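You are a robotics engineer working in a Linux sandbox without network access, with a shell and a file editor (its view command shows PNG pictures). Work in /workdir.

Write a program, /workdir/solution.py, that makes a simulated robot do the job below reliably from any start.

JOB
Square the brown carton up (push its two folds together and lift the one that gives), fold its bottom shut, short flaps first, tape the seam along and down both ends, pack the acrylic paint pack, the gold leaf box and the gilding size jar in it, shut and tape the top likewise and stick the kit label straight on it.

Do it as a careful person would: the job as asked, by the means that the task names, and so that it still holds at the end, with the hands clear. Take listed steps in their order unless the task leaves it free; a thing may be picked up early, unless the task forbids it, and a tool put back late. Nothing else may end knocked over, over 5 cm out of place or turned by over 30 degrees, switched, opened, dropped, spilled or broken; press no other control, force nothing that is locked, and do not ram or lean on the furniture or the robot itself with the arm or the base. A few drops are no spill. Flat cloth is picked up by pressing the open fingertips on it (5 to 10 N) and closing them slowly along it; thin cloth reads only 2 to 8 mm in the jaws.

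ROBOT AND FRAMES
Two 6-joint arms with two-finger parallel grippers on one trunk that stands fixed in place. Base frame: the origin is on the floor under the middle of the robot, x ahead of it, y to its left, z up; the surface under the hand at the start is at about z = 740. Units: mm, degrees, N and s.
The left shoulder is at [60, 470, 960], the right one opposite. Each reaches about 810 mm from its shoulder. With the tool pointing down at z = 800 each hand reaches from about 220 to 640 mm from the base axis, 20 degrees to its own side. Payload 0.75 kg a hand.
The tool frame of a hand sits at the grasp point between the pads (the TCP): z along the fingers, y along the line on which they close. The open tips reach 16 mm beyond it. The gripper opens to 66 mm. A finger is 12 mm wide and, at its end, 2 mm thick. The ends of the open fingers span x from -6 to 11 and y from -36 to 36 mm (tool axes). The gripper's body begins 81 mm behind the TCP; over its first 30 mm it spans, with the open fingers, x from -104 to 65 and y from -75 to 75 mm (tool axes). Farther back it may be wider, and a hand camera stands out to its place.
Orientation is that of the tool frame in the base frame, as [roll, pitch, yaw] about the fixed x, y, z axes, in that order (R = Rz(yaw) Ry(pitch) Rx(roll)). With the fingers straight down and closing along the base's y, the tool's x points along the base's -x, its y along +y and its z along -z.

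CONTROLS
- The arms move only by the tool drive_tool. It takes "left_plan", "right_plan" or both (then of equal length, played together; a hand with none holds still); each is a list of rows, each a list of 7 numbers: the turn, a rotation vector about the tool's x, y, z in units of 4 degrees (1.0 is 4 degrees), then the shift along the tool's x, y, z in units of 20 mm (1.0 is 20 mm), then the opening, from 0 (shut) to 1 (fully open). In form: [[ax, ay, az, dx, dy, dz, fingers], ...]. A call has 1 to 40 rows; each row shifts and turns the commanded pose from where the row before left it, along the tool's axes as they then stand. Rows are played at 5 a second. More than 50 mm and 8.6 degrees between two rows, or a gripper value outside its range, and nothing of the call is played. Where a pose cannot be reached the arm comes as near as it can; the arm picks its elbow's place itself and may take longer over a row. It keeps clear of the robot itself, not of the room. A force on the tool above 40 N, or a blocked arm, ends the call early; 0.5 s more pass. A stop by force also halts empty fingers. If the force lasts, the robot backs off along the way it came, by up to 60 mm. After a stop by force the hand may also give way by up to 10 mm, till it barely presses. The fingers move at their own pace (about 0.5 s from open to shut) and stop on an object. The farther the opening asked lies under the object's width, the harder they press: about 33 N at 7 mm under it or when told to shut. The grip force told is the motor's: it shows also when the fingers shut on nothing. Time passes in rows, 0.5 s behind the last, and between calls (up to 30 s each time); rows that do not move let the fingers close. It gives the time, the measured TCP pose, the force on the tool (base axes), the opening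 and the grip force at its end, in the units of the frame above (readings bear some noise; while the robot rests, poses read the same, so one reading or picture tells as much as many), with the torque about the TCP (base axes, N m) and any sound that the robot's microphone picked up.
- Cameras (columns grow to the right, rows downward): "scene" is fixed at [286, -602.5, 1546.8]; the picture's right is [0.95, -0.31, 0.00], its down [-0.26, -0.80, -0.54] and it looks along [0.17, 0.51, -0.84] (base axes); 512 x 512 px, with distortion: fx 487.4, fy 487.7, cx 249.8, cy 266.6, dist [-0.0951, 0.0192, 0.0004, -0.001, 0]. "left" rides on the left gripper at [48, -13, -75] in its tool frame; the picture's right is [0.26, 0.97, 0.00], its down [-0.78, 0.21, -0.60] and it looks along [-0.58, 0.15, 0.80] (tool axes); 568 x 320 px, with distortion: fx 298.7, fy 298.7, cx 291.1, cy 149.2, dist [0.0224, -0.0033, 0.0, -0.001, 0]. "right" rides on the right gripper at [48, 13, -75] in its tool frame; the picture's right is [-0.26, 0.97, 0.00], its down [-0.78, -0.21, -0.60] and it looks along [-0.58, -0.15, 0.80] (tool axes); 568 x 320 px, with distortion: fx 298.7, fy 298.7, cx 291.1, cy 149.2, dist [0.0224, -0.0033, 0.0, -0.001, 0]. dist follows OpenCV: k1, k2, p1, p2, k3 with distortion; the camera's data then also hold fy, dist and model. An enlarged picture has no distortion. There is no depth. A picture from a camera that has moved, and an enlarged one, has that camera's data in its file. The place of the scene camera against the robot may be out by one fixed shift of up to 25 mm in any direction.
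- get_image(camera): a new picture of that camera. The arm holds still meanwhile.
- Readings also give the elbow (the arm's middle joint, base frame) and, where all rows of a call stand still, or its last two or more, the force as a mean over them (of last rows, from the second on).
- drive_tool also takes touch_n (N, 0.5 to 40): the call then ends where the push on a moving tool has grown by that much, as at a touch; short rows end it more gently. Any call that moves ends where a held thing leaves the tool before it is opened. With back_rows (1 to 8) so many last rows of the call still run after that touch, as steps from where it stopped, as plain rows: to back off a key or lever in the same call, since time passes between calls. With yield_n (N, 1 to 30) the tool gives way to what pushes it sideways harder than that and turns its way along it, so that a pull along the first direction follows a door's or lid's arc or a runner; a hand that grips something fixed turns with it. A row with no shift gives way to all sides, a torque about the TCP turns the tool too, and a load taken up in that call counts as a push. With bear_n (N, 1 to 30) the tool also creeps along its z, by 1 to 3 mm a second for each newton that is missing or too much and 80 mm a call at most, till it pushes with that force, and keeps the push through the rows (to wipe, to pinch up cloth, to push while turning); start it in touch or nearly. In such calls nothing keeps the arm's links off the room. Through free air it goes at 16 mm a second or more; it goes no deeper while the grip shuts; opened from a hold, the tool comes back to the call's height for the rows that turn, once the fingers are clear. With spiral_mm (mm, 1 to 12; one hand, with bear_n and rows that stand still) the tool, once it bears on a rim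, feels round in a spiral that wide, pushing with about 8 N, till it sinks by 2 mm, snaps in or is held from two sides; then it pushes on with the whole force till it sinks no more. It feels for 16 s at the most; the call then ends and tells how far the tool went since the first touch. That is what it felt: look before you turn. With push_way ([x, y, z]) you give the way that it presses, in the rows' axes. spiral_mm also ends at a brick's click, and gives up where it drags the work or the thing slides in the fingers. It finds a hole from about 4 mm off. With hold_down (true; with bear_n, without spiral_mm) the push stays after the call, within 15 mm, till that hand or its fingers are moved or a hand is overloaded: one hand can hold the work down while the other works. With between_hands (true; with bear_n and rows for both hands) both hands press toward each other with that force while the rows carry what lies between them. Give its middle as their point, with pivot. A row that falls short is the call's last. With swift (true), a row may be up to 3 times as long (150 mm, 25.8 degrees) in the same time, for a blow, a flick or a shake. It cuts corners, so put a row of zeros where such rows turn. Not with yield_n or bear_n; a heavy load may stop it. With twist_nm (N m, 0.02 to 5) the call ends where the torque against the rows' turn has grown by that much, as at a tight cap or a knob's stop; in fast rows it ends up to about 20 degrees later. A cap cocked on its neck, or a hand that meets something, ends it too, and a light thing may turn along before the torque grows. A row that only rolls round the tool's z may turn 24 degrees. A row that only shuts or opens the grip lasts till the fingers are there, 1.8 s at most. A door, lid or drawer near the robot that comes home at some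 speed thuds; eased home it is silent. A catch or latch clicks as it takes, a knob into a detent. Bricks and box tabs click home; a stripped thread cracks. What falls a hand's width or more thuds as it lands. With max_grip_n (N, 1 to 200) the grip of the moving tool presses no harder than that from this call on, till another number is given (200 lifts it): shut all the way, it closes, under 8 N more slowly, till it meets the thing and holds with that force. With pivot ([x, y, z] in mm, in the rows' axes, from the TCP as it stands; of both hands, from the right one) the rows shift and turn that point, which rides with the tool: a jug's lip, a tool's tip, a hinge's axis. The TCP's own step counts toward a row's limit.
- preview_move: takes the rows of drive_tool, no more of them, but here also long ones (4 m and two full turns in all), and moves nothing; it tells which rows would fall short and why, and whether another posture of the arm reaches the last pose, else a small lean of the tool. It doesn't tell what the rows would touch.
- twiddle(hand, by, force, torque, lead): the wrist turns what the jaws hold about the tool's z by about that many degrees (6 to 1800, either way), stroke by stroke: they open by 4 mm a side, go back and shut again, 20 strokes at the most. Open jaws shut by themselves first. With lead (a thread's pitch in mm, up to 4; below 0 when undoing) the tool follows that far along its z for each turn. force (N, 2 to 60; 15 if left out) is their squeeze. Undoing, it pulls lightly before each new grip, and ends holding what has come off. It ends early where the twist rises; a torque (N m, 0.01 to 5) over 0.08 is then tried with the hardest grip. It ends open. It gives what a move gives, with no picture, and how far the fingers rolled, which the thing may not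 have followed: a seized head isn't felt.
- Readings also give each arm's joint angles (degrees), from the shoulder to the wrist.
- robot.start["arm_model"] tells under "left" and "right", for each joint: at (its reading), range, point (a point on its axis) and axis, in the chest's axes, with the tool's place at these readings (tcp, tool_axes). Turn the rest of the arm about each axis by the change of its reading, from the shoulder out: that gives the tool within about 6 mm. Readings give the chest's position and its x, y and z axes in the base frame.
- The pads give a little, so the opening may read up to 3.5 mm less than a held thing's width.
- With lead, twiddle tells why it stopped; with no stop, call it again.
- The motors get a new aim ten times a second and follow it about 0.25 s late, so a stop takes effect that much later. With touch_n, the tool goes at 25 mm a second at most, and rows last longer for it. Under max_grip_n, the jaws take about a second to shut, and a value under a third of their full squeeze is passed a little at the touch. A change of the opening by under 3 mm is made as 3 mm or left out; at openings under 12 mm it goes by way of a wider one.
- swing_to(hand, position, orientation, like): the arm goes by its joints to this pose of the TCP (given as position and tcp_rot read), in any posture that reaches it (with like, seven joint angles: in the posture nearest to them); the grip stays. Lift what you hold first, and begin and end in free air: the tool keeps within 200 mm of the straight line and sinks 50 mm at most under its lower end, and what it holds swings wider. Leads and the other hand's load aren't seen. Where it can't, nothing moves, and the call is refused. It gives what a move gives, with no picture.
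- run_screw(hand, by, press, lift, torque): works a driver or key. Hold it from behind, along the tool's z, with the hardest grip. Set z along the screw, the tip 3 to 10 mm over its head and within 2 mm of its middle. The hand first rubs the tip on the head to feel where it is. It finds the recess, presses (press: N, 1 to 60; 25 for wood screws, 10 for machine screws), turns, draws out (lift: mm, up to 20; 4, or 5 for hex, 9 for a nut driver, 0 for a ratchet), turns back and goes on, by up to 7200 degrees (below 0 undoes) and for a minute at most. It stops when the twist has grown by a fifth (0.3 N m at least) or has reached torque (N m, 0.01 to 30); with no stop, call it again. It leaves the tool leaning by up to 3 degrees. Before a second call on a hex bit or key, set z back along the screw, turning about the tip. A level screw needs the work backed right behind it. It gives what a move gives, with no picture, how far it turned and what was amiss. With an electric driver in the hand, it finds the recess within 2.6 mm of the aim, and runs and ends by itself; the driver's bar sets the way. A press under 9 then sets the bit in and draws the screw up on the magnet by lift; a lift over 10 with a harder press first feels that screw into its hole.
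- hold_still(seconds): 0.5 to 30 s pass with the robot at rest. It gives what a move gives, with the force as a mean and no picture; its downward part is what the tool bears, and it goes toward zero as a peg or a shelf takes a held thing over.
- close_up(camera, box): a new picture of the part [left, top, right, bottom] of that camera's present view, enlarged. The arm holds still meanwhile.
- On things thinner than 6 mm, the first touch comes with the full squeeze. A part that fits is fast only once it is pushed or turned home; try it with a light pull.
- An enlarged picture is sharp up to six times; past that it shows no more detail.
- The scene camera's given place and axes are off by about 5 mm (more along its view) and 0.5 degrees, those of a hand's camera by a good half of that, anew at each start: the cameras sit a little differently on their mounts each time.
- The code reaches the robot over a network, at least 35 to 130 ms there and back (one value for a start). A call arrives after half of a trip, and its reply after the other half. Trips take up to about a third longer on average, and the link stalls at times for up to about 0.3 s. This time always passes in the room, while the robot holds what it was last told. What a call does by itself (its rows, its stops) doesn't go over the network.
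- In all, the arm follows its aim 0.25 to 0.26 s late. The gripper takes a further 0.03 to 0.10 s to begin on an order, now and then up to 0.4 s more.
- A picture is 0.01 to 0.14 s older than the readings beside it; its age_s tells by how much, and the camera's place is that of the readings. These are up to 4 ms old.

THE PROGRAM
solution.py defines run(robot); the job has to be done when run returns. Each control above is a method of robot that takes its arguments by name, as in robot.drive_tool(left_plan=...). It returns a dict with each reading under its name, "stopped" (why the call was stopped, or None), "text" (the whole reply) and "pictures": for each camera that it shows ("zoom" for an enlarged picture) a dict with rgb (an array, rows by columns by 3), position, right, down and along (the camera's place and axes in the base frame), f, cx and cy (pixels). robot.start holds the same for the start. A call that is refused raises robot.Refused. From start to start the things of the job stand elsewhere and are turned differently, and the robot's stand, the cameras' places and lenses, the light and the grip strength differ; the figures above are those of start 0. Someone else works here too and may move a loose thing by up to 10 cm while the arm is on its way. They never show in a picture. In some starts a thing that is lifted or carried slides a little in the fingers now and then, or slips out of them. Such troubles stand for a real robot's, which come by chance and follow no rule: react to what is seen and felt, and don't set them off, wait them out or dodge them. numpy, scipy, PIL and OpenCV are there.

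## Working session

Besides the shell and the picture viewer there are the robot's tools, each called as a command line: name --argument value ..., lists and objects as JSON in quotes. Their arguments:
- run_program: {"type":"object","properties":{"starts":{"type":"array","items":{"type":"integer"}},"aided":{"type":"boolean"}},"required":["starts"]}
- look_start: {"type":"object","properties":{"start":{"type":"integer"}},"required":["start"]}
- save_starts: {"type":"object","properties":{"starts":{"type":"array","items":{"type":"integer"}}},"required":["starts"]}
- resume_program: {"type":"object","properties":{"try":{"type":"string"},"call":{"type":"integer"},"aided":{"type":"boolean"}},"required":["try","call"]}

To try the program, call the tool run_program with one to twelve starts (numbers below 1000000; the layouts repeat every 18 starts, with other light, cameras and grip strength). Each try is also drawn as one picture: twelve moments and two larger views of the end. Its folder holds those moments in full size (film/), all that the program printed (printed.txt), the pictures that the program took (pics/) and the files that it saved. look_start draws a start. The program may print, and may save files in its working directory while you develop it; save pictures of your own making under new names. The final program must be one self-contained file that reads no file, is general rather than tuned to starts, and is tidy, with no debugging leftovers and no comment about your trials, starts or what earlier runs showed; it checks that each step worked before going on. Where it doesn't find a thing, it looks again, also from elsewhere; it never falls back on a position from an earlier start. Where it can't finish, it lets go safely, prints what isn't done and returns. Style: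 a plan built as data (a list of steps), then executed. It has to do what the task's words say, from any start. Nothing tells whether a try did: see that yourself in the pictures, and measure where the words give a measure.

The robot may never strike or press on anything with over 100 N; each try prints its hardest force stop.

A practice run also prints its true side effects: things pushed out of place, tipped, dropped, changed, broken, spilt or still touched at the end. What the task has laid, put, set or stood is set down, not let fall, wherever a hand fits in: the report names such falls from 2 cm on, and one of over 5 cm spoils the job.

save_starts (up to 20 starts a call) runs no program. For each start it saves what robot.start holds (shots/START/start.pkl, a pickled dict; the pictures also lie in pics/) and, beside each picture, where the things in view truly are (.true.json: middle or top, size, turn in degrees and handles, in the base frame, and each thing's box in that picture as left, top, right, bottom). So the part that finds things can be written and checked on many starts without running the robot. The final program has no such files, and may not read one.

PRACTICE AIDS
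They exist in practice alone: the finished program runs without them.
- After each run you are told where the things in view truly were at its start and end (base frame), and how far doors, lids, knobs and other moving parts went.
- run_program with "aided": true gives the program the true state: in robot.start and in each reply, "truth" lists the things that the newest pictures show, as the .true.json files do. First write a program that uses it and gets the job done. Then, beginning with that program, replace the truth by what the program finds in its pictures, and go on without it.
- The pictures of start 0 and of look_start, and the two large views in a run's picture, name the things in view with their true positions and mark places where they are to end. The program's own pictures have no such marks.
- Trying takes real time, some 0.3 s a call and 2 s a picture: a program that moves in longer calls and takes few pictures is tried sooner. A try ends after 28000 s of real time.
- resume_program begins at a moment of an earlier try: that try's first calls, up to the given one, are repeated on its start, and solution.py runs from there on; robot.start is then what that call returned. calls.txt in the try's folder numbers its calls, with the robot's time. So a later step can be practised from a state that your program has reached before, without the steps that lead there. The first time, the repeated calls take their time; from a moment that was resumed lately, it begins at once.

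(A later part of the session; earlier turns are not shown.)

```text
truly, at the start (base frame, mm): brown carton middle [368.0, -118.0, 742.0], turned -62.0 degrees; acrylic paint pack middle [390.0, 236.0, 754.0], turned -79.0 degrees; brown carton inside top [329.0, -139.0, 818.0], turned -62.0 degrees; gold leaf box middle [362.0, 88.0, 756.0], turned -61.0 degrees; gilding size jar middle [454.0, 45.0, 760.0], turned 97.0 degrees; kit label middle [533.0, 110.0, 815.0], turned -88.0 degrees; label feeder middle [559.0, 111.0, 777.0], turned -88.0 degrees; brown carton back bottom flap middle [361.0, -292.0, 751.0], turned to 0.0 degrees (shut 90.0, open 0.0); brown carton back wall middle [439.0, -250.0, 751.0], turned to 178.0 degrees (shut 90.0, open 0.0); brown carton front bottom flap middle [290.0, -160.0, 742.0], turned to 0.0 degrees (shut 90.0, open 0.0); brown carton left bottom flap middle [279.0, -132.0, 748.0], turned to 0.0 degrees (shut 90.0, open 0.0); brown carton left wall middle [354.0, -92.0, 748.0], turned to 2.0 degrees (shut 90.0, open 0.0); brown carton left top flap middle [428.0, -51.0, 748.0], turned to 0.0 degrees (shut 90.0, open 0.0); brown carton back top flap middle [518.0, -208.0, 751.0], turned to 0.0 degrees (shut 90.0, open 0.0); brown carton front top flap middle [446.0, -76.0, 742.0], turned to 0.0 degrees (shut 90.0, open 0.0); red tape gun middle [432.0, -470.0, 769.0], turned -12.0 degrees
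truly, at the end (base frame, mm): brown carton middle [428.0, -119.0, 792.0], turned -57.0 degrees; kit label middle [341.0, -181.0, 845.0], turned -147.0 degrees; brown carton right top flap middle [401.0, -222.0, 839.0], turned to 89.9 degrees (shut 90.0, open 0.0); brown carton back top flap middle [335.0, -187.0, 843.0], turned to 90.2 degrees (shut 90.0, open 0.0); brown carton right wall middle [423.0, -253.0, 792.0], turned to 87.6 degrees (shut 90.0, open 0.0); red tape gun middle [442.0, -478.0, 769.0], turned -19.0 degrees; brown carton front top flap middle [396.0, -140.0, 843.0], turned to 90.2 degrees (shut 90.0, open 0.0); brown carton back wall middle [302.0, -208.0, 792.0], turned to 92.4 degrees (shut 90.0, open 0.0); brown carton left top flap middle [329.0, -105.0, 839.0], turned to 89.9 degrees (shut 90.0, open 0.0)
truly, parts that move: brown carton back bottom flap turns from 90 (shut) to 0 (open) degrees: 0 at the start, 0 to 90.3 on the way, 90 at the end; brown carton back wall turns from 90 (shut) to 0 (open) degrees: 178 at the start, 45.9 to 178 on the way, 92.4 at the end; brown carton front bottom flap turns from 90 (shut) to 0 (open) degrees: 0 at the start, 0 to 90.3 on the way, 90 at the end; brown carton left bottom flap turns from 90 (shut) to 0 (open) degrees: 0 at the start, 0 to 120.9 on the way, 89.7 at the end; brown carton left wall turns from 90 (shut) to 0 (open) degrees: 2 at the start, 2 to 134.1 on the way, 87.5 at the end; brown carton left top flap turns from 90 (shut) to 0 (open) degrees: 0 at the start, -32.7 to 120.2 on the way, 89.9 at the end; brown carton back top flap turns from 90 (shut) to 0 (open) degrees: 0 at the start, -35.5 to 90.3 on the way, 90.2 at the end; brown carton front top flap turns from 90 (shut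) to 0 (open) degrees: 0 at the start, -35.4 to 90.3 on the way, 90.2 at the end
Setback at 'lay the flat carton ready': a move was stopped: stopped in row 8 (left hand): the held thing left the tool; the commanded pose is now the measured one
Setback at 'square the carton up': no room or reach to square the carton
Setback at 'stand it top up': no room or reach to set the gold leaf box aside
Setback at 'stand it top up': no room or reach to set the gold leaf box aside

start 4018: the program ran to its end; ended at 1492 s after 763 calls; force stops 0; side effects: none; picture: runs/120_start4018/film.png
truly, at the start (base frame, mm): brown carton middle [474.0, -163.0, 742.0], turned -94.0 degrees; acrylic paint pack middle [449.0, 241.0, 754.0], turned -100.0 degrees; brown carton inside top [429.0, -160.0, 818.0], turned -94.0 degrees; gold leaf box middle [330.0, 33.0, 756.0], turned 97.0 degrees; gilding size jar middle [418.0, 95.0, 760.0], turned 103.0 degrees; kit label middle [555.0, 90.0, 815.0], turned -90.0 degrees; brown carton back wall middle [464.0, -312.0, 751.0], turned to 178.0 degrees (shut 90.0, open 0.0); brown carton right wall middle [462.0, -343.0, 744.0], turned to 2.0 degrees (shut 90.0, open 0.0); brown carton back bottom flap middle [375.0, -306.0, 751.0], turned to 0.0 degrees (shut 90.0, open 0.0); brown carton back top flap middle [553.0, -318.0, 751.0], turned to 0.0 degrees (shut 90.0, open 0.0); brown carton right bottom flap middle [377.0, -337.0, 744.0], turned to -0.0 degrees (shut 90.0, open 0.0); brown carton right top flap middle [547.0, -348.0, 744.0], turned to -0.0 degrees (shut 90.0, open 0.0); brown carton left wall middle [476.0, -133.0, 748.0], turned to 2.0 degrees (shut 90.0, open 0.0); brown carton front bottom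 flap middle [385.0, -157.0, 742.0], turned to 0.0 degrees (shut 90.0, open 0.0); brown carton front top flap middle [563.0, -169.0, 742.0], turned to 0.0 degrees (shut 90.0, open 0.0); brown carton left bottom flap middle [391.0, -127.0, 748.0], turned to 0.0 degrees (shut 90.0, open 0.0)
truly, at the end (base frame, mm): brown carton middle [425.0, -121.0, 792.0], turned -57.0 degrees; kit label middle [337.0, -183.0, 845.0], turned -147.0 degrees; red tape gun middle [478.0, -519.0, 769.0], turned 9.0 degrees; brown carton right top flap middle [399.0, -224.0, 839.0], turned to 89.9 degrees (shut 90.0, open 0.0); brown carton right wall middle [421.0, -255.0, 792.0], turned to 87.9 degrees (shut 90.0, open 0.0); brown carton back top flap middle [332.0, -189.0, 843.0], turned to 90.2 degrees (shut 90.0, open 0.0); brown carton back wall middle [300.0, -210.0, 792.0], turned to 92.1 degrees (shut 90.0, open 0.0)
truly, parts that move: brown carton back wall turns from 90 (shut) to 0 (open) degrees: 178 at the start, 47.5 to 178 on the way, 92.1 at the end; brown carton right wall turns from 90 (shut) to 0 (open) degrees: 2 at the start, 2 to 132.5 on the way, 87.9 at the end; brown carton back bottom flap turns from 90 (shut) to 0 (open) degrees: 0 at the start, 0 to 90.3 on the way, 90 at the end; brown carton back top flap turns from 90 (shut) to 0 (open) degrees: 0 at the start, -65.4 to 90.3 on the way, 90.2 at the end; brown carton right bottom flap turns from 90 (shut) to 0 (open) degrees: -0 at the start, -0 to 126.7 on the way, 89.7 at the end; brown carton right top flap turns from 90 (shut) to 0 (open) degrees: -0 at the start, -64.7 to 126.2 on the way, 89.9 at the end; brown carton left wall turns from 90 (shut) to 0 (open) degrees: 2 at the start, 2 to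 132.5 on the way, 87.9 at the end; brown carton front bottom flap turns from 90 (shut) to 0 (open) degrees: 0 at the start, -0.7 to 90.3 on the way, 90 at the end

start 4019: the program ran to its end; ended at 1545 s after 753 calls; force stops 0; side effects: none; picture: runs/120_start4019/film.png
truly, at the start (base frame, mm): brown carton middle [427.0, -45.0, 742.0], turned -103.0 degrees; acrylic paint pack middle [480.0, 208.0, 754.0], turned 167.0 degrees; brown carton inside top [384.0, -35.0, 818.0], turned -103.0 degrees; gold leaf box middle [347.0, 184.0, 756.0], turned 24.0 degrees; gilding size jar middle [326.0, 301.0, 760.0], turned 150.0 degrees; kit label middle [601.0, 156.0, 815.0], turned -96.0 degrees; brown carton left bottom flap middle [352.0, 4.0, 748.0], turned to 0.0 degrees (shut 90.0, open 0.0); brown carton back bottom flap middle [306.0, -171.0, 751.0], turned to 0.0 degrees (shut 90.0, open 0.0); brown carton front bottom flap middle [341.0, -25.0, 742.0], turned to 0.0 degrees (shut 90.0, open 0.0); brown carton right bottom flap middle [303.0, -201.0, 744.0], turned to -0.0 degrees (shut 90.0, open 0.0); brown carton left wall middle [434.0, -16.0, 748.0], turned to 2.0 degrees (shut 90.0, open 0.0); brown carton back wall middle [393.0, -191.0, 751.0], turned to 178.0 degrees (shut 90.0, open 0.0); label feeder middle [627.0, 153.0, 777.0], turned -96.0 degrees; brown carton right wall middle [386.0, -220.0, 744.0], turned to 2.0 degrees (shut 90.0, open 0.0); brown carton left top flap middle [517.0, -35.0, 748.0], turned to 0.0 degrees (shut 90.0, open 0.0); brown carton back top flap middle [479.0, -211.0, 751.0], turned to 0.0 degrees (shut 90.0, open 0.0)
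truly, at the end (base frame, mm): brown carton middle [433.0, -121.0, 792.0], turned -58.0 degrees; kit label middle [343.0, -182.0, 845.0], turned -148.0 degrees
truly, parts that move: brown carton left bottom flap turns from 90 (shut) to 0 (open) degrees: 0 at the start, 0 to 120.8 on the way, 89.7 at the end; brown carton back bottom flap turns from 90 (shut) to 0 (open) degrees: 0 at the start, -0.2 to 90.3 on the way, 90 at the end; brown carton front bottom flap turns from 90 (shut) to 0 (open) degrees: 0 at the start, 0 to 90.3 on the way, 90 at the end; brown carton right bottom flap turns from 90 (shut) to 0 (open) degrees: -0 at the start, -0 to 127.4 on the way, 89.7 at the end; brown carton left wall turns from 90 (shut) to 0 (open) degrees: 2 at the start, 2 to 134.6 on the way, 87.6 at the end; brown carton back wall turns from 90 (shut) to 0 (open) degrees: 178 at the start, 45.4 to 178 on the way, 92.4 at the end; brown carton right wall turns from 90 (shut) to 0 (open) degrees: 2 at the start, 2 to 134.6 on the way, 87.6 at the end; brown carton left top flap turns from 90 (shut) to 0 (open) degrees: 0 at the start, -62.2 to 119.9 on the way, 89.9 at the end

start 4020: the program ran to its end; ended at 1590 s after 811 calls; force stops 0; side effects: none; picture: runs/120_start4020/film.png
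truly, at the start (base frame, mm): brown carton middle [460.0, -75.0, 742.0], turned -90.0 degrees; acrylic paint pack middle [429.0, 318.0, 754.0], turned 0.0 degrees; brown carton inside top [415.0, -75.0, 818.0], turned -90.0 degrees; gold leaf box middle [557.0, 266.0, 756.0], turned -24.0 degrees; gilding size jar middle [459.0, 165.0, 760.0], turned -56.0 degrees; kit label middle [555.0, 140.0, 815.0], turned -90.0 degrees; brown carton left bottom flap middle [375.0, -45.0, 748.0], turned to 0.0 degrees (shut 90.0, open 0.0); brown carton front bottom flap middle [371.0, -75.0, 742.0], turned to 0.0 degrees (shut 90.0, open 0.0); brown carton back bottom flap middle [371.0, -225.0, 751.0], turned to 0.0 degrees (shut 90.0, open 0.0); brown carton left wall middle [460.0, -45.0, 748.0], turned to 2.0 degrees (shut 90.0, open 0.0); brown carton right bottom flap middle [375.0, -255.0, 744.0], turned to -0.0 degrees (shut 90.0, open 0.0); brown carton back wall middle [460.0, -225.0, 751.0], turned to 178.0 degrees (shut 90.0, open 0.0); brown carton right wall middle [460.0, -255.0, 744.0], turned to 2.0 degrees (shut 90.0, open 0.0); brown carton left top flap middle [545.0, -45.0, 748.0], turned to 0.0 degrees (shut 90.0, open 0.0); brown carton front top flap middle [549.0, -75.0, 742.0], turned to 0.0 degrees (shut 90.0, open 0.0); brown carton back top flap middle [549.0, -225.0, 751.0], turned to 0.0 degrees (shut 90.0, open 0.0)
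truly, at the end (base frame, mm): brown carton middle [434.0, -123.0, 792.0], turned -57.0 degrees; kit label middle [347.0, -185.0, 845.0], turned -147.0 degrees; red tape gun middle [482.0, -463.0, 769.0], turned 17.0 degrees
truly, parts that move: brown carton left bottom flap turns from 90 (shut) to 0 (open) degrees: 0 at the start, 0 to 123 on the way, 89.7 at the end; brown carton front bottom flap turns from 90 (shut) to 0 (open) degrees: 0 at the start, 0 to 90.3 on the way, 90 at the end; brown carton back bottom flap turns from 90 (shut) to 0 (open) degrees: 0 at the start, -3.4 to 90.3 on the way, 90 at the end; brown carton left wall turns from 90 (shut) to 0 (open) degrees: 2 at the start, 2 to 132.6 on the way, 88.1 at the end; brown carton right bottom flap turns from 90 (shut) to 0 (open) degrees: -0 at the start, -0 to 127.6 on the way, 89.7 at the end; brown carton back wall turns from 90 (shut) to 0 (open) degrees: 178 at the start, 47.4 to 178 on the way, 91.9 at the end; brown carton right wall turns from 90 (shut) to 0 (open) degrees: 2 at the start, 2 to 132.6 on the way, 88.1 at the end; brown carton left top flap turns from 90 (shut) to 0 (open) degrees: 0 at the start, -62.7 to 118.1 on the way, 89.9 at the end
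Setback at 'fold the long bottom flaps': no room or reach to fold the long flaps

start 4021: the program ran to its end; ended at 1619 s after 805 calls; force stops 1, the hardest at 40 N; side effects: none; picture: runs/120_start4021/film.png
truly, at the start (base frame, mm): brown carton middle [522.0, -16.0, 742.0], turned -97.0 degrees; acrylic paint pack middle [398.0, 306.0, 754.0], turned -95.0 degrees; brown carton inside top [478.0, -10.0, 818.0], turned -97.0 degrees; gold leaf box middle [350.0, 167.0, 756.0], turned -64.0 degrees; gilding size jar middle [547.0, 320.0, 760.0], turned -120.0 degrees; kit label middle [585.0, 182.0, 815.0], turned -67.0 degrees; brown carton back bottom flap middle [415.0, -154.0, 751.0], turned to 0.0 degrees (shut 90.0, open 0.0); label feeder middle [609.0, 193.0, 777.0], turned -67.0 degrees; brown carton right bottom flap middle [415.0, -184.0, 744.0], turned to -0.0 degrees (shut 90.0, open 0.0); brown carton front bottom flap middle [434.0, -5.0, 742.0], turned to 0.0 degrees (shut 90.0, open 0.0); brown carton left bottom flap middle [441.0, 24.0, 748.0], turned to 0.0 degrees (shut 90.0, open 0.0); brown carton back wall middle [503.0, -165.0, 751.0], turned to 178.0 degrees (shut 90.0, open 0.0); brown carton right wall middle [500.0, -195.0, 744.0], turned to 2.0 degrees (shut 90.0, open 0.0); brown carton left wall middle [526.0, 14.0, 748.0], turned to 2.0 degrees (shut 90.0, open 0.0); brown carton back top flap middle [591.0, -176.0, 751.0], turned to 0.0 degrees (shut 90.0, open 0.0)
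truly, at the end (base frame, mm): brown carton middle [432.0, -120.0, 792.0], turned -57.0 degrees; kit label middle [348.0, -181.0, 845.0], turned -146.0 degrees; brown carton right top flap middle [405.0, -222.0, 839.0], turned to 89.9 degrees (shut 90.0, open 0.0); red tape gun middle [504.0, -384.0, 769.0], turned -7.0 degrees; brown carton right wall middle [427.0, -254.0, 792.0], turned to 87.6 degrees (shut 90.0, open 0.0); brown carton back top flap middle [338.0, -187.0, 843.0], turned to 90.2 degrees (shut 90.0, open 0.0); brown carton back wall middle [306.0, -208.0, 792.0], turned to 92.4 degrees (shut 90.0, open 0.0)
truly, parts that move: brown carton back bottom flap turns from 90 (shut) to 0 (open) degrees: 0 at the start, -0.2 to 90.3 on the way, 90 at the end; brown carton right bottom flap turns from 90 (shut) to 0 (open) degrees: -0 at the start, -0 to 125.8 on the way, 89.7 at the end; brown carton front bottom flap turns from 90 (shut) to 0 (open) degrees: 0 at the start, 0 to 90.3 on the way, 90 at the end; brown carton left bottom flap turns from 90 (shut) to 0 (open) degrees: 0 at the start, 0 to 124.8 on the way, 89.7 at the end; brown carton back wall turns from 90 (shut) to 0 (open) degrees: 178 at the start, 47.5 to 178 on the way, 92.4 at the end; brown carton right wall turns from 90 (shut) to 0 (open) degrees: 2 at the start, 2 to 132.5 on the way, 87.6 at the end; brown carton left wall turns from 90 (shut) to 0 (open) degrees: 2 at the start, 2 to 132.5 on the way, 87.6 at the end; brown carton back top flap turns from 90 (shut) to 0 (open) degrees: 0 at the start, -64.9 to 90.3 on the way, 90.2 at the end
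Setback at 'push its folds together and lift the one that gives': a move was stopped: stopped in row 9 (left hand): the force on the tool passed its limit at 40 N (the readings are from after the stop); the commanded pose is now the measured one

start 4022: the program ran to its end; ended at 1729 s after 820 calls; force stops 0; side effects: none; picture: runs/120_start4022/film.png
truly, at the start (base frame, mm): brown carton middle [460.0, -75.0, 742.0], turned -90.0 degrees; acrylic paint pack middle [429.0, 278.0, 754.0], turned -23.0 degrees; brown carton inside top [415.0, -75.0, 818.0], turned -90.0 degrees; gold leaf box middle [326.0, 116.0, 756.0], turned -108.0 degrees; gilding size jar middle [459.0, 153.0, 760.0], turned -18.0 degrees; kit label middle [555.0, 140.0, 815.0], turned -90.0 degrees; brown carton back bottom flap middle [371.0, -225.0, 751.0], turned to 0.0 degrees (shut 90.0, open 0.0); brown carton front bottom flap middle [371.0, -75.0, 742.0], turned to 0.0 degrees (shut 90.0, open 0.0); brown carton back wall middle [460.0, -225.0, 751.0], turned to 178.0 degrees (shut 90.0, open 0.0); brown carton left bottom flap middle [375.0, -45.0, 748.0], turned to 0.0 degrees (shut 90.0, open 0.0); brown carton right bottom flap middle [375.0, -255.0, 744.0], turned to -0.0 degrees (shut 90.0, open 0.0); brown carton left wall middle [460.0, -45.0, 748.0], turned to 2.0 degrees (shut 90.0, open 0.0); brown carton right wall middle [460.0, -255.0, 744.0], turned to 2.0 degrees (shut 90.0, open 0.0); brown carton back top flap middle [549.0, -225.0, 751.0], turned to 0.0 degrees (shut 90.0, open 0.0); brown carton front top flap middle [549.0, -75.0, 742.0], turned to 0.0 degrees (shut 90.0, open 0.0); brown carton left top flap middle [545.0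, -45.0, 748.0], turned to 0.0 degrees (shut 90.0, open 0.0)
truly, at the end (base frame, mm): brown carton middle [433.0, -121.0, 792.0], turned -58.0 degrees; kit label middle [344.0, -179.0, 845.0], turned -149.0 degrees; brown carton right top flap middle [404.0, -223.0, 839.0], turned to 89.9 degrees (shut 90.0, open 0.0); brown carton back top flap middle [338.0, -187.0, 843.0], turned to 90.2 degrees (shut 90.0, open 0.0); brown carton right wall middle [425.0, -255.0, 792.0], turned to 87.5 degrees (shut 90.0, open 0.0); red tape gun middle [475.0, -463.0, 769.0], turned 11.0 degrees; brown carton front top flap middle [401.0, -141.0, 843.0], turned to 90.2 degrees (shut 90.0, open 0.0); brown carton back wall middle [306.0, -207.0, 792.0], turned to 92.5 degrees (shut 90.0, open 0.0); brown carton left top flap middle [335.0, -105.0, 839.0], turned to 89.9 degrees (shut 90.0, open 0.0)
truly, parts that move: brown carton back bottom flap turns from 90 (shut) to 0 (open) degrees: 0 at the start, -1.4 to 90.3 on the way, 90 at the end; brown carton front bottom flap turns from 90 (shut) to 0 (open) degrees: 0 at the start, 0 to 90.3 on the way, 90 at the end; brown carton back wall turns from 90 (shut) to 0 (open) degrees: 178 at the start, 47.2 to 178 on the way, 92.5 at the end; brown carton left bottom flap turns from 90 (shut) to 0 (open) degrees: 0 at the start, 0 to 123.6 on the way, 89.7 at the end; brown carton right bottom flap turns from 90 (shut) to 0 (open) degrees: -0 at the start, -0 to 129.5 on the way, 89.7 at the end; brown carton left wall turns from 90 (shut) to 0 (open) degrees: 2 at the start, 2 to 132.8 on the way, 87.5 at the end; brown carton right wall turns from 90 (shut) to 0 (open) degrees: 2 at the start, 2 to 132.8 on the way, 87.5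 at the end; brown carton back top flap turns from 90 (shut) to 0 (open) degrees: 0 at the start, -63.9 to 90.3 on the way, 90.2 at the end

start 4023: the program ran to its end; ended at 1830 s after 983 calls; force stops 0; side effects: none; picture: runs/120_start4023/film.png
truly, at the start (base frame, mm): brown carton middle [480.0, -207.0, 742.0], turned -94.0 degrees; acrylic paint pack middle [413.0, 233.0, 754.0], turned 4.0 degrees; brown carton inside top [435.0, -204.0, 818.0], turned -94.0 degrees; gold leaf box middle [355.0, -13.0, 756.0], turned -67.0 degrees; gilding size jar middle [448.0, 4.0, 760.0], turned 25.0 degrees; kit label middle [587.0, 25.0, 815.0], turned -59.0 degrees; brown carton back wall middle [468.0, -356.0, 751.0], turned to 178.0 degrees (shut 90.0, open 0.0); brown carton back bottom flap middle [380.0, -350.0, 751.0], turned to 0.0 degrees (shut 90.0, open 0.0); brown carton right wall middle [466.0, -387.0, 744.0], turned to 2.0 degrees (shut 90.0, open 0.0); brown carton right bottom flap middle [381.0, -380.0, 744.0], turned to -0.0 degrees (shut 90.0, open 0.0); brown carton front bottom flap middle [391.0, -200.0, 742.0], turned to 0.0 degrees (shut 90.0, open 0.0); brown carton left wall middle [482.0, -177.0, 748.0], turned to 2.0 degrees (shut 90.0, open 0.0); brown carton back top flap middle [557.0, -363.0, 751.0], turned to 0.0 degrees (shut 90.0, open 0.0); brown carton left bottom flap middle [397.0, -170.0, 748.0], turned to 0.0 degrees (shut 90.0, open 0.0); brown carton right top flap middle [551.0, -393.0, 744.0], turned to -0.0 degrees (shut 90.0, open 0.0); brown carton front top flap middle [568.0, -214.0, 742.0], turned to 0.0 degrees (shut 90.0, open 0.0)
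truly, at the end (base frame, mm): brown carton middle [449.0, -137.0, 792.0], turned -56.0 degrees; kit label middle [357.0, -200.0, 845.0], turned -146.0 degrees; brown carton right top flap middle [424.0, -240.0, 839.0], turned to 89.9 degrees (shut 90.0, open 0.0); brown carton back top flap middle [357.0, -207.0, 843.0], turned to 90.2 degrees (shut 90.0, open 0.0); brown carton right wall middle [447.0, -271.0, 792.0], turned to 87.4 degrees (shut 90.0, open 0.0); brown carton front top flap middle [417.0, -158.0, 843.0], turned to 90.2 degrees (shut 90.0, open 0.0); brown carton back wall middle [325.0, -228.0, 792.0], turned to 92.6 degrees (shut 90.0, open 0.0); brown carton left top flap middle [350.0, -125.0, 839.0], turned to 89.9 degrees (shut 90.0, open 0.0); red tape gun middle [503.0, -587.0, 769.0], turned -3.0 degrees; brown carton back bottom flap middle [357.0, -207.0, 742.0], turned to 90.0 degrees (shut 90.0, open 0.0)
truly, parts that move: brown carton back wall turns from 90 (shut) to 0 (open) degrees: 178 at the start, 45 to 178 on the way, 92.6 at the end; brown carton back bottom flap turns from 90 (shut) to 0 (open) degrees: 0 at the start, -2.8 to 90.3 on the way, 90 at the end; brown carton right wall turns from 90 (shut) to 0 (open) degrees: 2 at the start, 2 to 135 on the way, 87.4 at the end; brown carton right bottom flap turns from 90 (shut) to 0 (open) degrees: -0 at the start, -0 to 125.7 on the way, 89.7 at the end; brown carton front bottom flap turns from 90 (shut) to 0 (open) degrees: 0 at the start, -0.2 to 90.3 on the way, 89.9 at the end; brown carton left wall turns from 90 (shut) to 0 (open) degrees: 2 at the start, 2 to 135 on the way, 87.4 at the end; brown carton back top flap turns from 90 (shut) to 0 (open) degrees: 0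 at the start, -63.9 to 90.3 on the way, 90.2 at the end; brown carton left bottom flap turns from 90 (shut) to 0 (open) degrees: 0 at the start, 0 to 121 on the way, 89.7 at the end
Setback at 'tape the bottom': it has not worked
Setback at 'pack the gold leaf box': a move was stopped: stopped in row 6 (left hand): the held thing left the tool; the commanded pose is now the measured one

start 4024: the program ran to its end; ended at 1757 s after 851 calls; force stops 0; side effects: none; picture: runs/120_start4024/film.png
truly, at the start (base frame, mm): brown carton middle [498.0, -79.0, 742.0], turned -128.0 degrees; acrylic paint pack middle [420.0, 303.0, 754.0], turned -58.0 degrees; brown carton inside top [463.0, -51.0, 818.0], turned -128.0 degrees; gold leaf box middle [338.0, 129.0, 756.0], turned 168.0 degrees; gilding size jar middle [313.0, 271.0, 760.0], turned -34.0 degrees; kit label middle [565.0, 180.0, 815.0], turned -90.0 degrees; brown carton back bottom flap middle [335.0, -141.0, 751.0], turned to 0.0 degrees (shut 90.0, open 0.0); brown carton front bottom flap middle [428.0, -24.0, 742.0], turned to 0.0 degrees (shut 90.0, open 0.0); brown carton left bottom flap middle [450.0, -2.0, 748.0], turned to 0.0 degrees (shut 90.0, open 0.0); brown carton right bottom flap middle [320.0, -168.0, 744.0], turned to -0.0 degrees (shut 90.0, open 0.0); brown carton back wall middle [405.0, -196.0, 751.0], turned to 178.0 degrees (shut 90.0, open 0.0); brown carton left wall middle [517.0, -55.0, 748.0], turned to 2.0 degrees (shut 90.0, open 0.0); brown carton right wall middle [387.0, -220.0, 744.0], turned to 2.0 degrees (shut 90.0, open 0.0); brown carton back top flap middle [475.0, -251.0, 751.0], turned to 0.0 degrees (shut 90.0, open 0.0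); brown carton front top flap middle [568.0, -134.0, 742.0], turned to 0.0 degrees (shut 90.0, open 0.0); brown carton left top flap middle [583.0, -108.0, 748.0], turned to 0.0 degrees (shut 90.0, open 0.0)
truly, at the end (base frame, mm): brown carton middle [432.0, -112.0, 792.0], turned -57.0 degrees; kit label middle [341.0, -171.0, 845.0], turned -148.0 degrees; brown carton right top flap middle [405.0, -215.0, 839.0], turned to 89.9 degrees (shut 90.0, open 0.0); brown carton back top flap middle [338.0, -179.0, 843.0], turned to 90.2 degrees (shut 90.0, open 0.0); brown carton right wall middle [427.0, -246.0, 792.0], turned to 87.5 degrees (shut 90.0, open 0.0); red tape gun middle [489.0, -467.0, 769.0], turned 29.0 degrees; brown carton front top flap middle [400.0, -133.0, 843.0], turned to 90.2 degrees (shut 90.0, open 0.0); brown carton back wall middle [306.0, -200.0, 792.0], turned to 92.5 degrees (shut 90.0, open 0.0); brown carton left top flap middle [334.0, -97.0, 839.0], turned to 89.9 degrees (shut 90.0, open 0.0)
truly, parts that move: brown carton back bottom flap turns from 90 (shut) to 0 (open) degrees: 0 at the start, -0.7 to 90.3 on the way, 90 at the end; brown carton front bottom flap turns from 90 (shut) to 0 (open) degrees: 0 at the start, -0.1 to 90.3 on the way, 90 at the end; brown carton left bottom flap turns from 90 (shut) to 0 (open) degrees: 0 at the start, 0 to 119.3 on the way, 89.7 at the end; brown carton right bottom flap turns from 90 (shut) to 0 (open) degrees: -0 at the start, -0 to 127.4 on the way, 89.7 at the end; brown carton back wall turns from 90 (shut) to 0 (open) degrees: 178 at the start, 46.5 to 178 on the way, 92.5 at the end; brown carton left wall turns from 90 (shut) to 0 (open) degrees: 2 at the start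, 2 to 133.5 on the way, 87.5 at the end; brown carton right wall turns from 90 (shut) to 0 (open) degrees: 2 at the start, 2 to 133.5 on the way, 87.5 at the end; brown carton back top flap turns from 90 (shut) to 0 (open) degrees: 0 at the start, -65.2 to 90.3 on the way, 90.2 at the end
Setback at 'stand it top up': it has not worked
Setback at 'draw it over for taping': it has not worked

start 4025: the program ran to its end; ended at 1692 s after 829 calls; force stops 0; side effects: none; picture: runs/120_start4025/film.png
truly, at the start (base frame, mm): acrylic paint pack middle [376.0, 101.0, 754.0], turned -70.0 degrees; brown carton inside top [478.0, -212.0, 818.0], turned -88.0 degrees; gold leaf box middle [324.0, -68.0, 756.0], turned 129.0 degrees; gilding size jar middle [542.0, 107.0, 760.0], turned 46.0 degrees; kit label middle [544.0, -12.0, 815.0], turned -89.0 degrees; brown carton left bottom flap middle [436.0, -183.0, 748.0], turned to 0.0 degrees (shut 90.0, open 0.0); brown carton front bottom flap middle [433.0, -213.0, 742.0], turned to 0.0 degrees (shut 90.0, open 0.0); brown carton back bottom flap middle [438.0, -363.0, 751.0], turned to 0.0 degrees (shut 90.0, open 0.0); brown carton left wall middle [521.0, -180.0, 748.0], turned to 2.0 degrees (shut 90.0, open 0.0); brown carton right bottom flap middle [443.0, -393.0, 744.0], turned to -0.0 degrees (shut 90.0, open 0.0); brown carton back wall middle [527.0, -360.0, 751.0], turned to 178.0 degrees (shut 90.0, open 0.0); brown carton right wall middle [528.0, -390.0, 744.0], turned to 2.0 degrees (shut 90.0, open 0.0); brown carton left top flap middle [606.0, -178.0, 748.0], turned to 0.0 degrees (shut 90.0, open 0.0); brown carton front top flap middle [611.0, -208.0, 742.0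], turned to 0.0 degrees (shut 90.0, open 0.0); label feeder middle [570.0, -11.0, 777.0], turned -89.0 degrees; brown carton back top flap middle [615.0, -357.0, 751.0], turned to 0.0 degrees (shut 90.0, open 0.0)
truly, at the end (base frame, mm): brown carton middle [427.0, -113.0, 792.0], turned -56.0 degrees; kit label middle [339.0, -171.0, 845.0], turned -147.0 degrees
truly, parts that move: brown carton left bottom flap turns from 90 (shut) to 0 (open) degrees: 0 at the start, 0 to 123.3 on the way, 89.7 at the end; brown carton front bottom flap turns from 90 (shut) to 0 (open) degrees: 0 at the start, -0.6 to 90.3 on the way, 90 at the end; brown carton back bottom flap turns from 90 (shut) to 0 (open) degrees: 0 at the start, 0 to 90.3 on the way, 90 at the end; brown carton left wall turns from 90 (shut) to 0 (open) degrees: 2 at the start, 2 to 133.6 on the way, 87.5 at the end; brown carton right bottom flap turns from 90 (shut) to 0 (open) degrees: -0 at the start, -0 to 126.4 on the way, 89.7 at the end; brown carton back wall turns from 90 (shut) to 0 (open) degrees: 178 at the start, 46.4 to 178 on the way, 92.5 at the end; brown carton right wall turns from 90 (shut) to 0 (open) degrees: 2 at the start, 2 to 133.6 on the way, 87.5 at the end; brown carton left top flap turns from 90 (shut) to 0 (open) degrees: 0 at the start, -59.4 to 119.7 on the way, 90 at the end
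```

```bash
cd /workdir; export OMP_NUM_THREADS=1 OPENBLAS_NUM_THREADS=1; cat /tmp/endpics.py; python /tmp/endpics.py $(cd runs; ls -d 120_*); cat /tmp/st.sh
```

```text
import sys,glob,re,pickle,cv2,numpy as np
rows=[]
for run in sys.argv[1:]:
    log=open(f'/workdir/runs/{run}/log.txt').read()
    ev=[(int(a),int(n)) for a,k,n in re.findall(r'(\d+) (tape_shows|label_skew) \S+ \((\d+) calls\)',log)]
    row=[]
    for a,n in [e for e in ev if e[1]>0][-5:]:
        f=[f for f in sorted(glob.glob(f'/workdir/runs/{run}/p0*.pkl')) if int(f[-8:-4])<=a+n][-1]
        im=pickle.load(open(f,'rb'))['shot']['rgb'][...,::-1]; im=cv2.resize(im[:260,70:500],(380,230),interpolation=cv2.INTER_AREA)
        cv2.putText(im,f'{run[9:]} {a}',(4,16),0,.55,(0,255,255),1); row.append(im)
    rows.append(np.hstack(row+[np.zeros_like(row[0])]*(5-len(row))))
cv2.imwrite('/workdir/v/a.jpg',np.vstack(rows),[1,88])
#!/bin/bash
# st.sh RUN step-regex : compact log of the steps whose header matches
awk -v p="^== ($2) " '/^==/{on=($0 ~ p)} on' /workdir/runs/$1/log.txt | grep -v "heard: rip$\|confirm True\|${X:-zzzz}" | awk '/^             true/{ if (last ~ /find|confirm|update/ && T) print; last=""; next } {last=$0; print}' T=$T | sed 's/  */ /g; s/\. / /g; s/\.\]/]/g; s/\[ /[/g; s/ \]/]/g; s/, real [0-9]*//' | cut -c1-${W:-150}
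```

View /workdir/v/a.jpg

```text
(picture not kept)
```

```bash
cd /workdir; for s in 4017; do /tmp/st.sh 120_start$s '1|2|3|11' ; done
```

```text
== 1 lay the flat carton ready (call 64, t 205)
 76 lift l [362 94 837] e[-1.9 -0.8 -1] r0.5 F[0 0 -5] w48.8
 STOP stopped in row 8 (left hand): the held thing left the tool; the commanded pose is now the measured one
!! Setback at 'lay the flat carton ready': a move was stopped: stopped in row 8 (left hand): the held thing left the tool; the commanded pose is now t
 79 away r [432 -281 1071] e[-1.1 -0.3 7.8] r2.6 F[0 0 -6] w66.0
 80 away l [391 206 932] e[2 -0.3 8.3] r1.4 F[0 0 -4] w12.0
 80 find None [24/31 d2.2 n12 p3] gold leaf box [393.3 230.7] -76
 87 find None [56/59 d1.0 n1 p2] ly [408.2 -180.2 746.1] x [48.2 -87.6 0] z [-87.6 -48.2 0] sh 2 fl [0 0]
== 1 lay the flat carton ready (call 89, t 270)
 89 find None [76/88 d0.7 n2 p2] gilding size jar [455.1 49.1] 0
 107 lift l [457 48 842] e[-0.8 1 -5.2] r0.6 F[0 -1 -5] w47.6
 111 down l [276 413 768] e[1.1 0.6 -0.4] r0.2 F[1 1 3] w47.6
 113 find None [88/91 d0.7 n1 p2] gilding size jar [275.7 413] -0
 115 find None [134/135 d0.9 n1 p1] ly [407.8 -180.6 746.1] x [48 -87.7 0] z [-87.7 -48 0] sh 2 fl [0 0]
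 129 take l [330 -82 758] e[0 -1.1 3.8] r0.7 F[-2 5 9] w0.0 | r [446 -291 756] e[0.6 0.1 2.3] r0.2 F[-7 -4 15] w0.0
 130 move l [353 -77 753] e[-2.4 2.8 -1.2] r1.0 F[-4 6 6] w0.0 | r [366 -331 759] e[11.4 -11.2 5] r3.2 F[4 3 -3] w0.0
 134 find None [240/249 d0.9 n1 p3] ly [388.5 -210.9 746.1] x [4.9 -99.9 -0] z [-99.9 -4.9 0] sh 2 fl [0 0]
== 2 push its folds together and lift the one that gives (call 137, t 366)
 153 down l [381 -23 741] e[1.6 0.8 -0.7] r0.4 F[-4 6 4] w0.0 | r [398 -411 741] e[-0.6 -0.5 1.4] r0.1 F[1 -2 11] w0.0
 154 touch l [381 -27 741] e[1.9 3.5 -0.4] r0.4 F[-6 10 6] w0.0 | r [395 -395 744] e[-2.2 -2.9 -0.1] r0.3 F[-1 -3 -6] w0.0
 155 squeeze l [377 -27 743] e[-2.7 -0.6 1.3] r0.6 F[5 14 0] w0.0 | r [395 -394 745] e[-2.6 1.3 0.7] r1.9 F[4 -21 -4] w0.0
 156 lift l [377 -27 743] e[-2.6 0.2 1.2] r0.7 F[0 10 0] w0.0 | r [394 -368 821] e[-2.4 7.7 3] r2.0 F[3 -9 0] w0.0
 159 ease l [380 -26 745] e[0.3 0.5 3.6] r0.2 F[-4 6 4] w0.0 | r [397 -382 798] e[0.1 2.2 0.2] r0.6 F[-5 -1 2] w0.0
 160 find None [496/528 d0.5 n1 p3] ly [386.8 -164.2 772.6] x [-1.4 -100 -0] z [-100 1.4 0] sh 23 fl [2 1]
== 3 square the carton up (call 170, t 430)
!! Setback at 'square the carton up': no room or reach to square the carton
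 172 away r [303 -328 1047] e[-0 -2.3 4.2] r2.9 F[0 -1 -4] w66.0
 173 away l [298 -26 1136] e[0.9 1.9 -0.7] r0.3 F[0 0 -5] w66.0
 173 find None [529/543 d0.5 n1 p3] ly [387.1 -163.4 772.7] x [-1.8 -100 -0] z [-100 1.8 0] sh 23 fl [1 1]
== 1 lay the flat carton ready (call 176, t 435)
 176 find None [462/537 d0.7 n12 p3] ly [386.3 -164.4 772.5] x [-1.6 -100 -0] z [-100 1.6 0] sh 23 fl [2 2]
 193 take l [368 -47 756] e[-0.6 -1.7 2.4] r0.3 F[-3 2 9] w0.0 | r [371 -290 757] e[7 -5.2 2.8] r1.5 F[-7 -1 12] w0.0
 194 move l [329 -81 753] e[-5.6 -0.7 -0.7] r1.0 F[-5 11 9] w0.0 | r [347 -327 759] e[12.1 -6.6 4.7] r2.3 F[7 2 -2] w0.0
 199 find None [229/241 d0.8 n1 p3] ly [356.7 -200.4 746.1] x [-0.9 -100 -0] z [-100 0.9 0] sh 2 fl [0 0]
 202 find None [234/243 d0.9 n1 p3] ly [356.6 -199.7 746.1] x [-0.9 -100 -0] z [-100 0.9 0] sh 2 fl [0 0]
== 2 push its folds together and lift the one that gives (call 205, t 479)
 221 down l [359 -10 741] e[0.3 2.3 -0.4] r0.3 F[-4 7 9] w0.0 | r [358 -402 742] e[3.2 -2.1 1.5] r0.7 F[-2 0 5] w0.0
 222 touch l [360 -14 741] e[2 4.9 -0.4] r0.6 F[-6 10 9] w0.0 | r [357 -383 746] e[2.5 -2.8 1.9] r0.7 F[-1 -2 -6] w0.0
 223 squeeze l [349 -16 741] e[-9.2 -2.7 -0.1] r1.2 F[8 13 2] w0.0 | r [357 -383 747] e[2.2 1.4 2.6] r2.2 F[7 -20 -3] w0.0
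 224 lift l [348 -15 741] e[-10 -1.5 -0.3] r1.0 F[0 7 -1] w0.0 | r [355 -356 822] e[0.3 8 3.3] r2.3 F[5 -5 0] w0.0
 227 ease l [356 -13 743] e[-2.5 1.2 1.6] r0.3 F[-4 6 2] w0.0 | r [357 -373 798] e[2 0.5 0.3] r0.8 F[-6 -2 2] w0.0
 228 find None [177/197 d0.9 n1 p3] ly [359.2 -191.5 768.5] x [-1.5 -100 -0] z [-100 1.5 0] sh 19 fl [1 1]
 231 find None [187/204 d0.9 n1 p3] ly [359.3 -191.5 768.4] x [-1.4 -100 -0] z [-100 1.4 0] sh 19 fl [2 1]
== 3 square the carton up (call 234, t 521)
 234 find None [182/200 d0.9 n1 p3] ly [359.3 -191.8 768.3] x [-1.5 -100 -0] z [-100 1.5 0] sh 19 fl [2 0]
 253 down l [356 -8 741] e[-5.6 0.7 -0.7] r1.1 F[-14 15 24] w0.0 | r [356 -351 788] e[-0.8 -1 -0.1] r0.3 F[-3 0 4] w49.6
 254 touch l [358 -11 741] e[-3.6 4.1 -0.5] r1.1 F[-15 20 27] w0.0 | r [357 -350 787] e[-0.5 -0.5 -0.5] r0.3 F[-5 0 2] w29.6
 255 lift l [363 -14 741] e[1 1.4 -0.7] r0.1 F[-1 2 16] w0.0 | r [359 -217 888] e[-0 0.8 1.6] r0.3 F[-6 -6 4] w41.6
 256 hold r [359 -215 887] e[-0.2 2.4 0.9] r0.4 F[-5 -5 14] w41.6
 258 bend r [359 -123 843] e[-1.7 1 -1.8] r0.1 F[-6 -6 2] w62.8
 260 find None [294/302 d0.8 n1 p3] ly [361 -119.6 818.5] x [-1.2 -100 -0] z [-100 1.2 0] sh 90 fl [1 1]
== 11 stand it top up (call 469, t 984)
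!! Setback at 'stand it top up': no room or reach to set the gold leaf box aside
 471 away r [330 -196 981] e[-0.3 0.8 -0.6] r0.2 F[0 0 -4] w65.6
 472 away l [217 -13 1075] e[0.5 0.6 -0] r0.3 F[0 -1 -5] w64.8
 472 find None [381/383 d0.7 n1 p3] ly [380.6 -64.4 818.5] x [-21.1 97.7 0] z [97.7 21.1 0] sh 88 fl [90 4]
 475 find None [382/383 d0.6 n1 p3] ly [380.4 -64 818.5] x [-21 97.8 0] z [97.8 21 0] sh 87 fl [90 4]
== 11 stand it top up (call 478, t 995)
 478 find None [130/164 d0.9 n14 p10] gold leaf box [360.9 175.1] -44
!! Setback at 'stand it top up': no room or reach to set the gold leaf box aside
 506 away r [319 -362 999] e[0.2 2.5 1.4] r0.3 F[0 -1 -5] w65.6
 507 away l [214 200 923] e[0.1 0.6 0.4] r0.3 F[2 1 -5] w64.8
 507 find None [256/272 d0.6 n1 p3] ly [380.7 -64 818.5] x [-21.1 97.7 0] z [97.7 21.1 0] sh 87 fl [90 4]
 510 find None [207/221 d0.6 n1 p3] ly [380.5 -64 818.5] x [-21 97.8 0] z [97.8 21 0] sh 87 fl [90 4]
== 11 stand it top up (call 513, t 1063)
 513 find None [92/92 d1.9 n1 p2] acrylic paint pack [393.3 243.6] -77
 528 lift l [389 261 834] e[-0.1 0.7 -0.5] r0.4 F[1 1 -6] w51.2
 531 down l [374 431 755] e[-0.8 -0.1 -0.4] r0.3 F[0 -1 2] w51.2
 533 find None [68/81 d1.0 n8 p2] acrylic paint pack [374 413.9] 90
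 538 find None [58/70 d1.3 n12 p2] gold leaf box [360.6 172.9] -44
 548 confirm False [30/51 d1.7 n1 p2] gold leaf box [360 176] -44
 551 find None [58/80 d1.3 n12 p2] gold leaf box [362.1 173.6] -44
 568 lift l [362 179 838] e[1.4 2.3 -0.3] r0.6 F[0 0 -4] w46.0
 575 down l [474 413 761] e[-0.7 1.2 2.3] r0.4 F[2 0 3] w46.0
 577 find None [66/84 d1.2 n12 p2] gold leaf box [476.2 416.4] -0
 582 find None [351/358 d0.6 n1 p3] ly [380.8 -63.6 818.5] x [-21.1 97.7 0] z [97.7 21.1 0] sh 87 fl [90 2]
 603 take l [331 39 843] e[0.6 -0.4 0.9] r0.4 F[-6 16 6] w48.0 | r [378 -179 842] e[1.5 -1.3 -0.2] r0.3 F[-2 -16 7] w46.0
 605 move l [360 92 820] e[1.1 1 -0.2] r0.7 F[-3 15 6] w47.6 | r [351 -127 821] e[-7.8 3.7 0.8] r1.4 F[-8 -15 8] w46.8
 609 find None [302/331 d0.6 n1 p3] up [339.7 -18.9 792.2] az 94.2 tilt 0 sh 93 fl [2 2 0 0] [90 90 90 90]
```

```bash
cd /workdir; sed -n 1010,1125p src/s5_steps.py
```

```text
ITEM_GRIP, ITEM_BITE = 10.0, 14.0       # squeeze, and how far the fingertips reach down the sides
SNUG = 6.0      # how much nearer to other things than a hand an item may come


def item_grasps(arm, item, turns=(0,), tilts=(0, 14, -14, 26, -26)):
    """Ways to hold the item with the jaws across its width."""
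    points = item.box(np.eye(4)).dots(28)
    room_along = (item.size[0] - item.size[1]) / 3
    for tilt, turn, along in itertools.product(tilts, turns, sorted({0, room_along, -room_along}, key=abs)):
        grip = shift(along, 0, item.size[2] - ITEM_BITE) @ aim(turn, 90 - tilt)
        held = place(invert(grip), points)
        yield Grasp(arm, grip, item.size[1] - 1, 1.0, ITEM_GRIP, Load(as_balls(held, -SNUG), 1.0, held.mean(0)))


def item_pick(item, grasp, room):
    """The best way to the item. A round one may be taken from any side; any one may be taken a
    little askew, as it rocks into line with the jaws."""
    turns, held = (0, 180) if item.turns else range(0, 360, 30), shift(*origin(grasp.pose))
    poses = (item.pose @ rot_z(turn) @ held @ rot_x(lean) @ invert(held) for lean in (0, 8, -8) for turn in turns)
    return pick_track(grasp, poses, room)


def free_poses(scene, item, moves):
    """Poses on the left of the table in which the item is easy to take and out of the moves' way;
    first those with table all round it, against which it shows best."""
    obstacles = scene.room(item).boxes
    ys = sorted(np.arange(scene.left_edge - 38, 100, -25), key=lambda y: abs(scene.left_edge - 80 - y))
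    for y, x, turn in itertools.product(ys, np.arange(scene.near_edge + 50, 590, 25), (0, 180, 90, 270)):
        pose = shift(x, y, TABLE) @ rot_z(turn)
        foot = as_balls(item.box(pose).dots(20))
        if (foot[:, 0].min() > scene.near_edge + 18 and foot[:, 1].max() < scene.left_edge - 10
                and gaps(foot, obstacles) > 30 and not any(move.touches(item.at(pose)) for move in moves)):
            yield pose


def aside_move(job, item, moves):
    def option(grasp):
        move = Move((item_pick(item, grasp, job.scene.room(item)),), grasp=grasp)
        if move.spare <= 0:
            return move
        put = best_of(put_track(grasp, pose, job.scene.room(item)) for pose in free_poses(job.scene, item, moves))
        return move._replace(tracks=move.tracks + (put,)) if put else move._replace(limit=0)

    return best_of(map(option, item_grasps(job.left, item, tilts=(0, 14, -14, 26, -26, 40, -40))), patience=3)


def set_aside(job, items, moves):
    """Move one of the items to a free spot."""
    item = best_of(items, lambda each: aside_move(job, each, moves).spare)
    pose = job.transfer(item, lambda: aside_move(job, item, moves), f"set the {item.name} aside")
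    item.pose = shift(*pose[:2, 3], TABLE) @ rot_z(heading(pose))
    job.eyes.find(item)


def slot_puts(job, carton, item, slots):
    """Grasps, and tracks that set the item down in one of the slots, leaning away from the end wall."""
    packed = job.scene.packed_boxes(carton)
    above_floor = [panel for i, panel in enumerate(carton.boxes()) if i % 3 < 2]
    room = Room(job.scene.boxes(carton, item) + above_floor + packed)
    slots = [slot for slot in slots if gaps(as_balls(item.box(carton.pose @ slot).dots(20)), packed) > 0]
    for lean, grasp, slot in itertools.product((9, 14), item_grasps(job.left, item, (0, 180)), slots):
        edge = math.copysign(item.size[1] / 2, slot[0, 3])
        leaning = slot @ shift(y=edge) @ rot_x(-math.copysign(lean, edge)) @ shift(y=-edge)
        yield grasp, put_track(grasp, carton.pose @ leaning, room, clear=140)


def stowing_move(job, carton, item):
    """The best way to take the item and set it into the carton."""
    room = Room(job.scene.boxes(carton, item) + carton.boxes())

    def option(grasp, put):
        return Move((item_pick(item, grasp, room), put) if put.spare > 0 else (put,), grasp=grasp)

    return best_of(itertools.starmap(option, slot_puts(job, carton, item, item.slots)))


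def packing_move(job, carton):
    """All that it takes to spread the flaps and reach every slot, to rate the place."""
    moves = [spread_move(job, carton, walls) for walls in ((NEAR, FAR), (LEFT, RIGHT))]
    spread = carton.with_flaps(range(4), SPREAD_REST)
    move = Move(sum((m.tracks for m in moves), ()), (carton.with_flaps(range(4), SPREAD),),
                min(m.limit for m in moves), cramps=lambda item: stowing_move(job, spread, item).spare < 1)
    for item in job.scene.loose_items():
        if move.spare > 0:
            put = best_of((track for _, track in slot_puts(job, spread, item, item.slots[-1:])), patience=0)
            move = move._replace(limit=min(move.limit, AMPLE if put.spare > 2 else put.spare - 1))
    return move


def pack_item(job, index):
    item, carton = job.scene.items[index], job.scene.carton
    if item.pose is None:
        job.eyes.discover([item])
        item.slot = None
    job.eyes.rest(job.right, origin(carton.pose))
    if stowing_move(job, carton, item).spare <= 0:
        set_aside(job, [item], [])
    item.settle_in(carton, job.transfer(item, lambda: stowing_move(job, carton, item), f"pack the {item.name}"))


def item_shows(job, item):
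    """Whether the item's top, and not the carton's floor, shows in its slot."""
    top = job.scene.carton.pose @ item.slot @ shift(z=item.size[2])
    shares = np.linspace(-.25, .25, 13)
    points = place(top, [(x, y, 0) for x in shares * item.size[0] for y in shares * item.size[1]])
    return any((picture.shares("card", points[None]) < .5).mean() > .08
               for picture in job.eyes.inspect(job.left, origin(top), Z))


# ---------------------------------------------------------------------------- the label

LABEL_BITE, LABEL_ACROSS = 14.0, 31.0


def peeling_legs(feeder, pinch):
    def key(ahead, up, grip=0, dip=22, **how):
```

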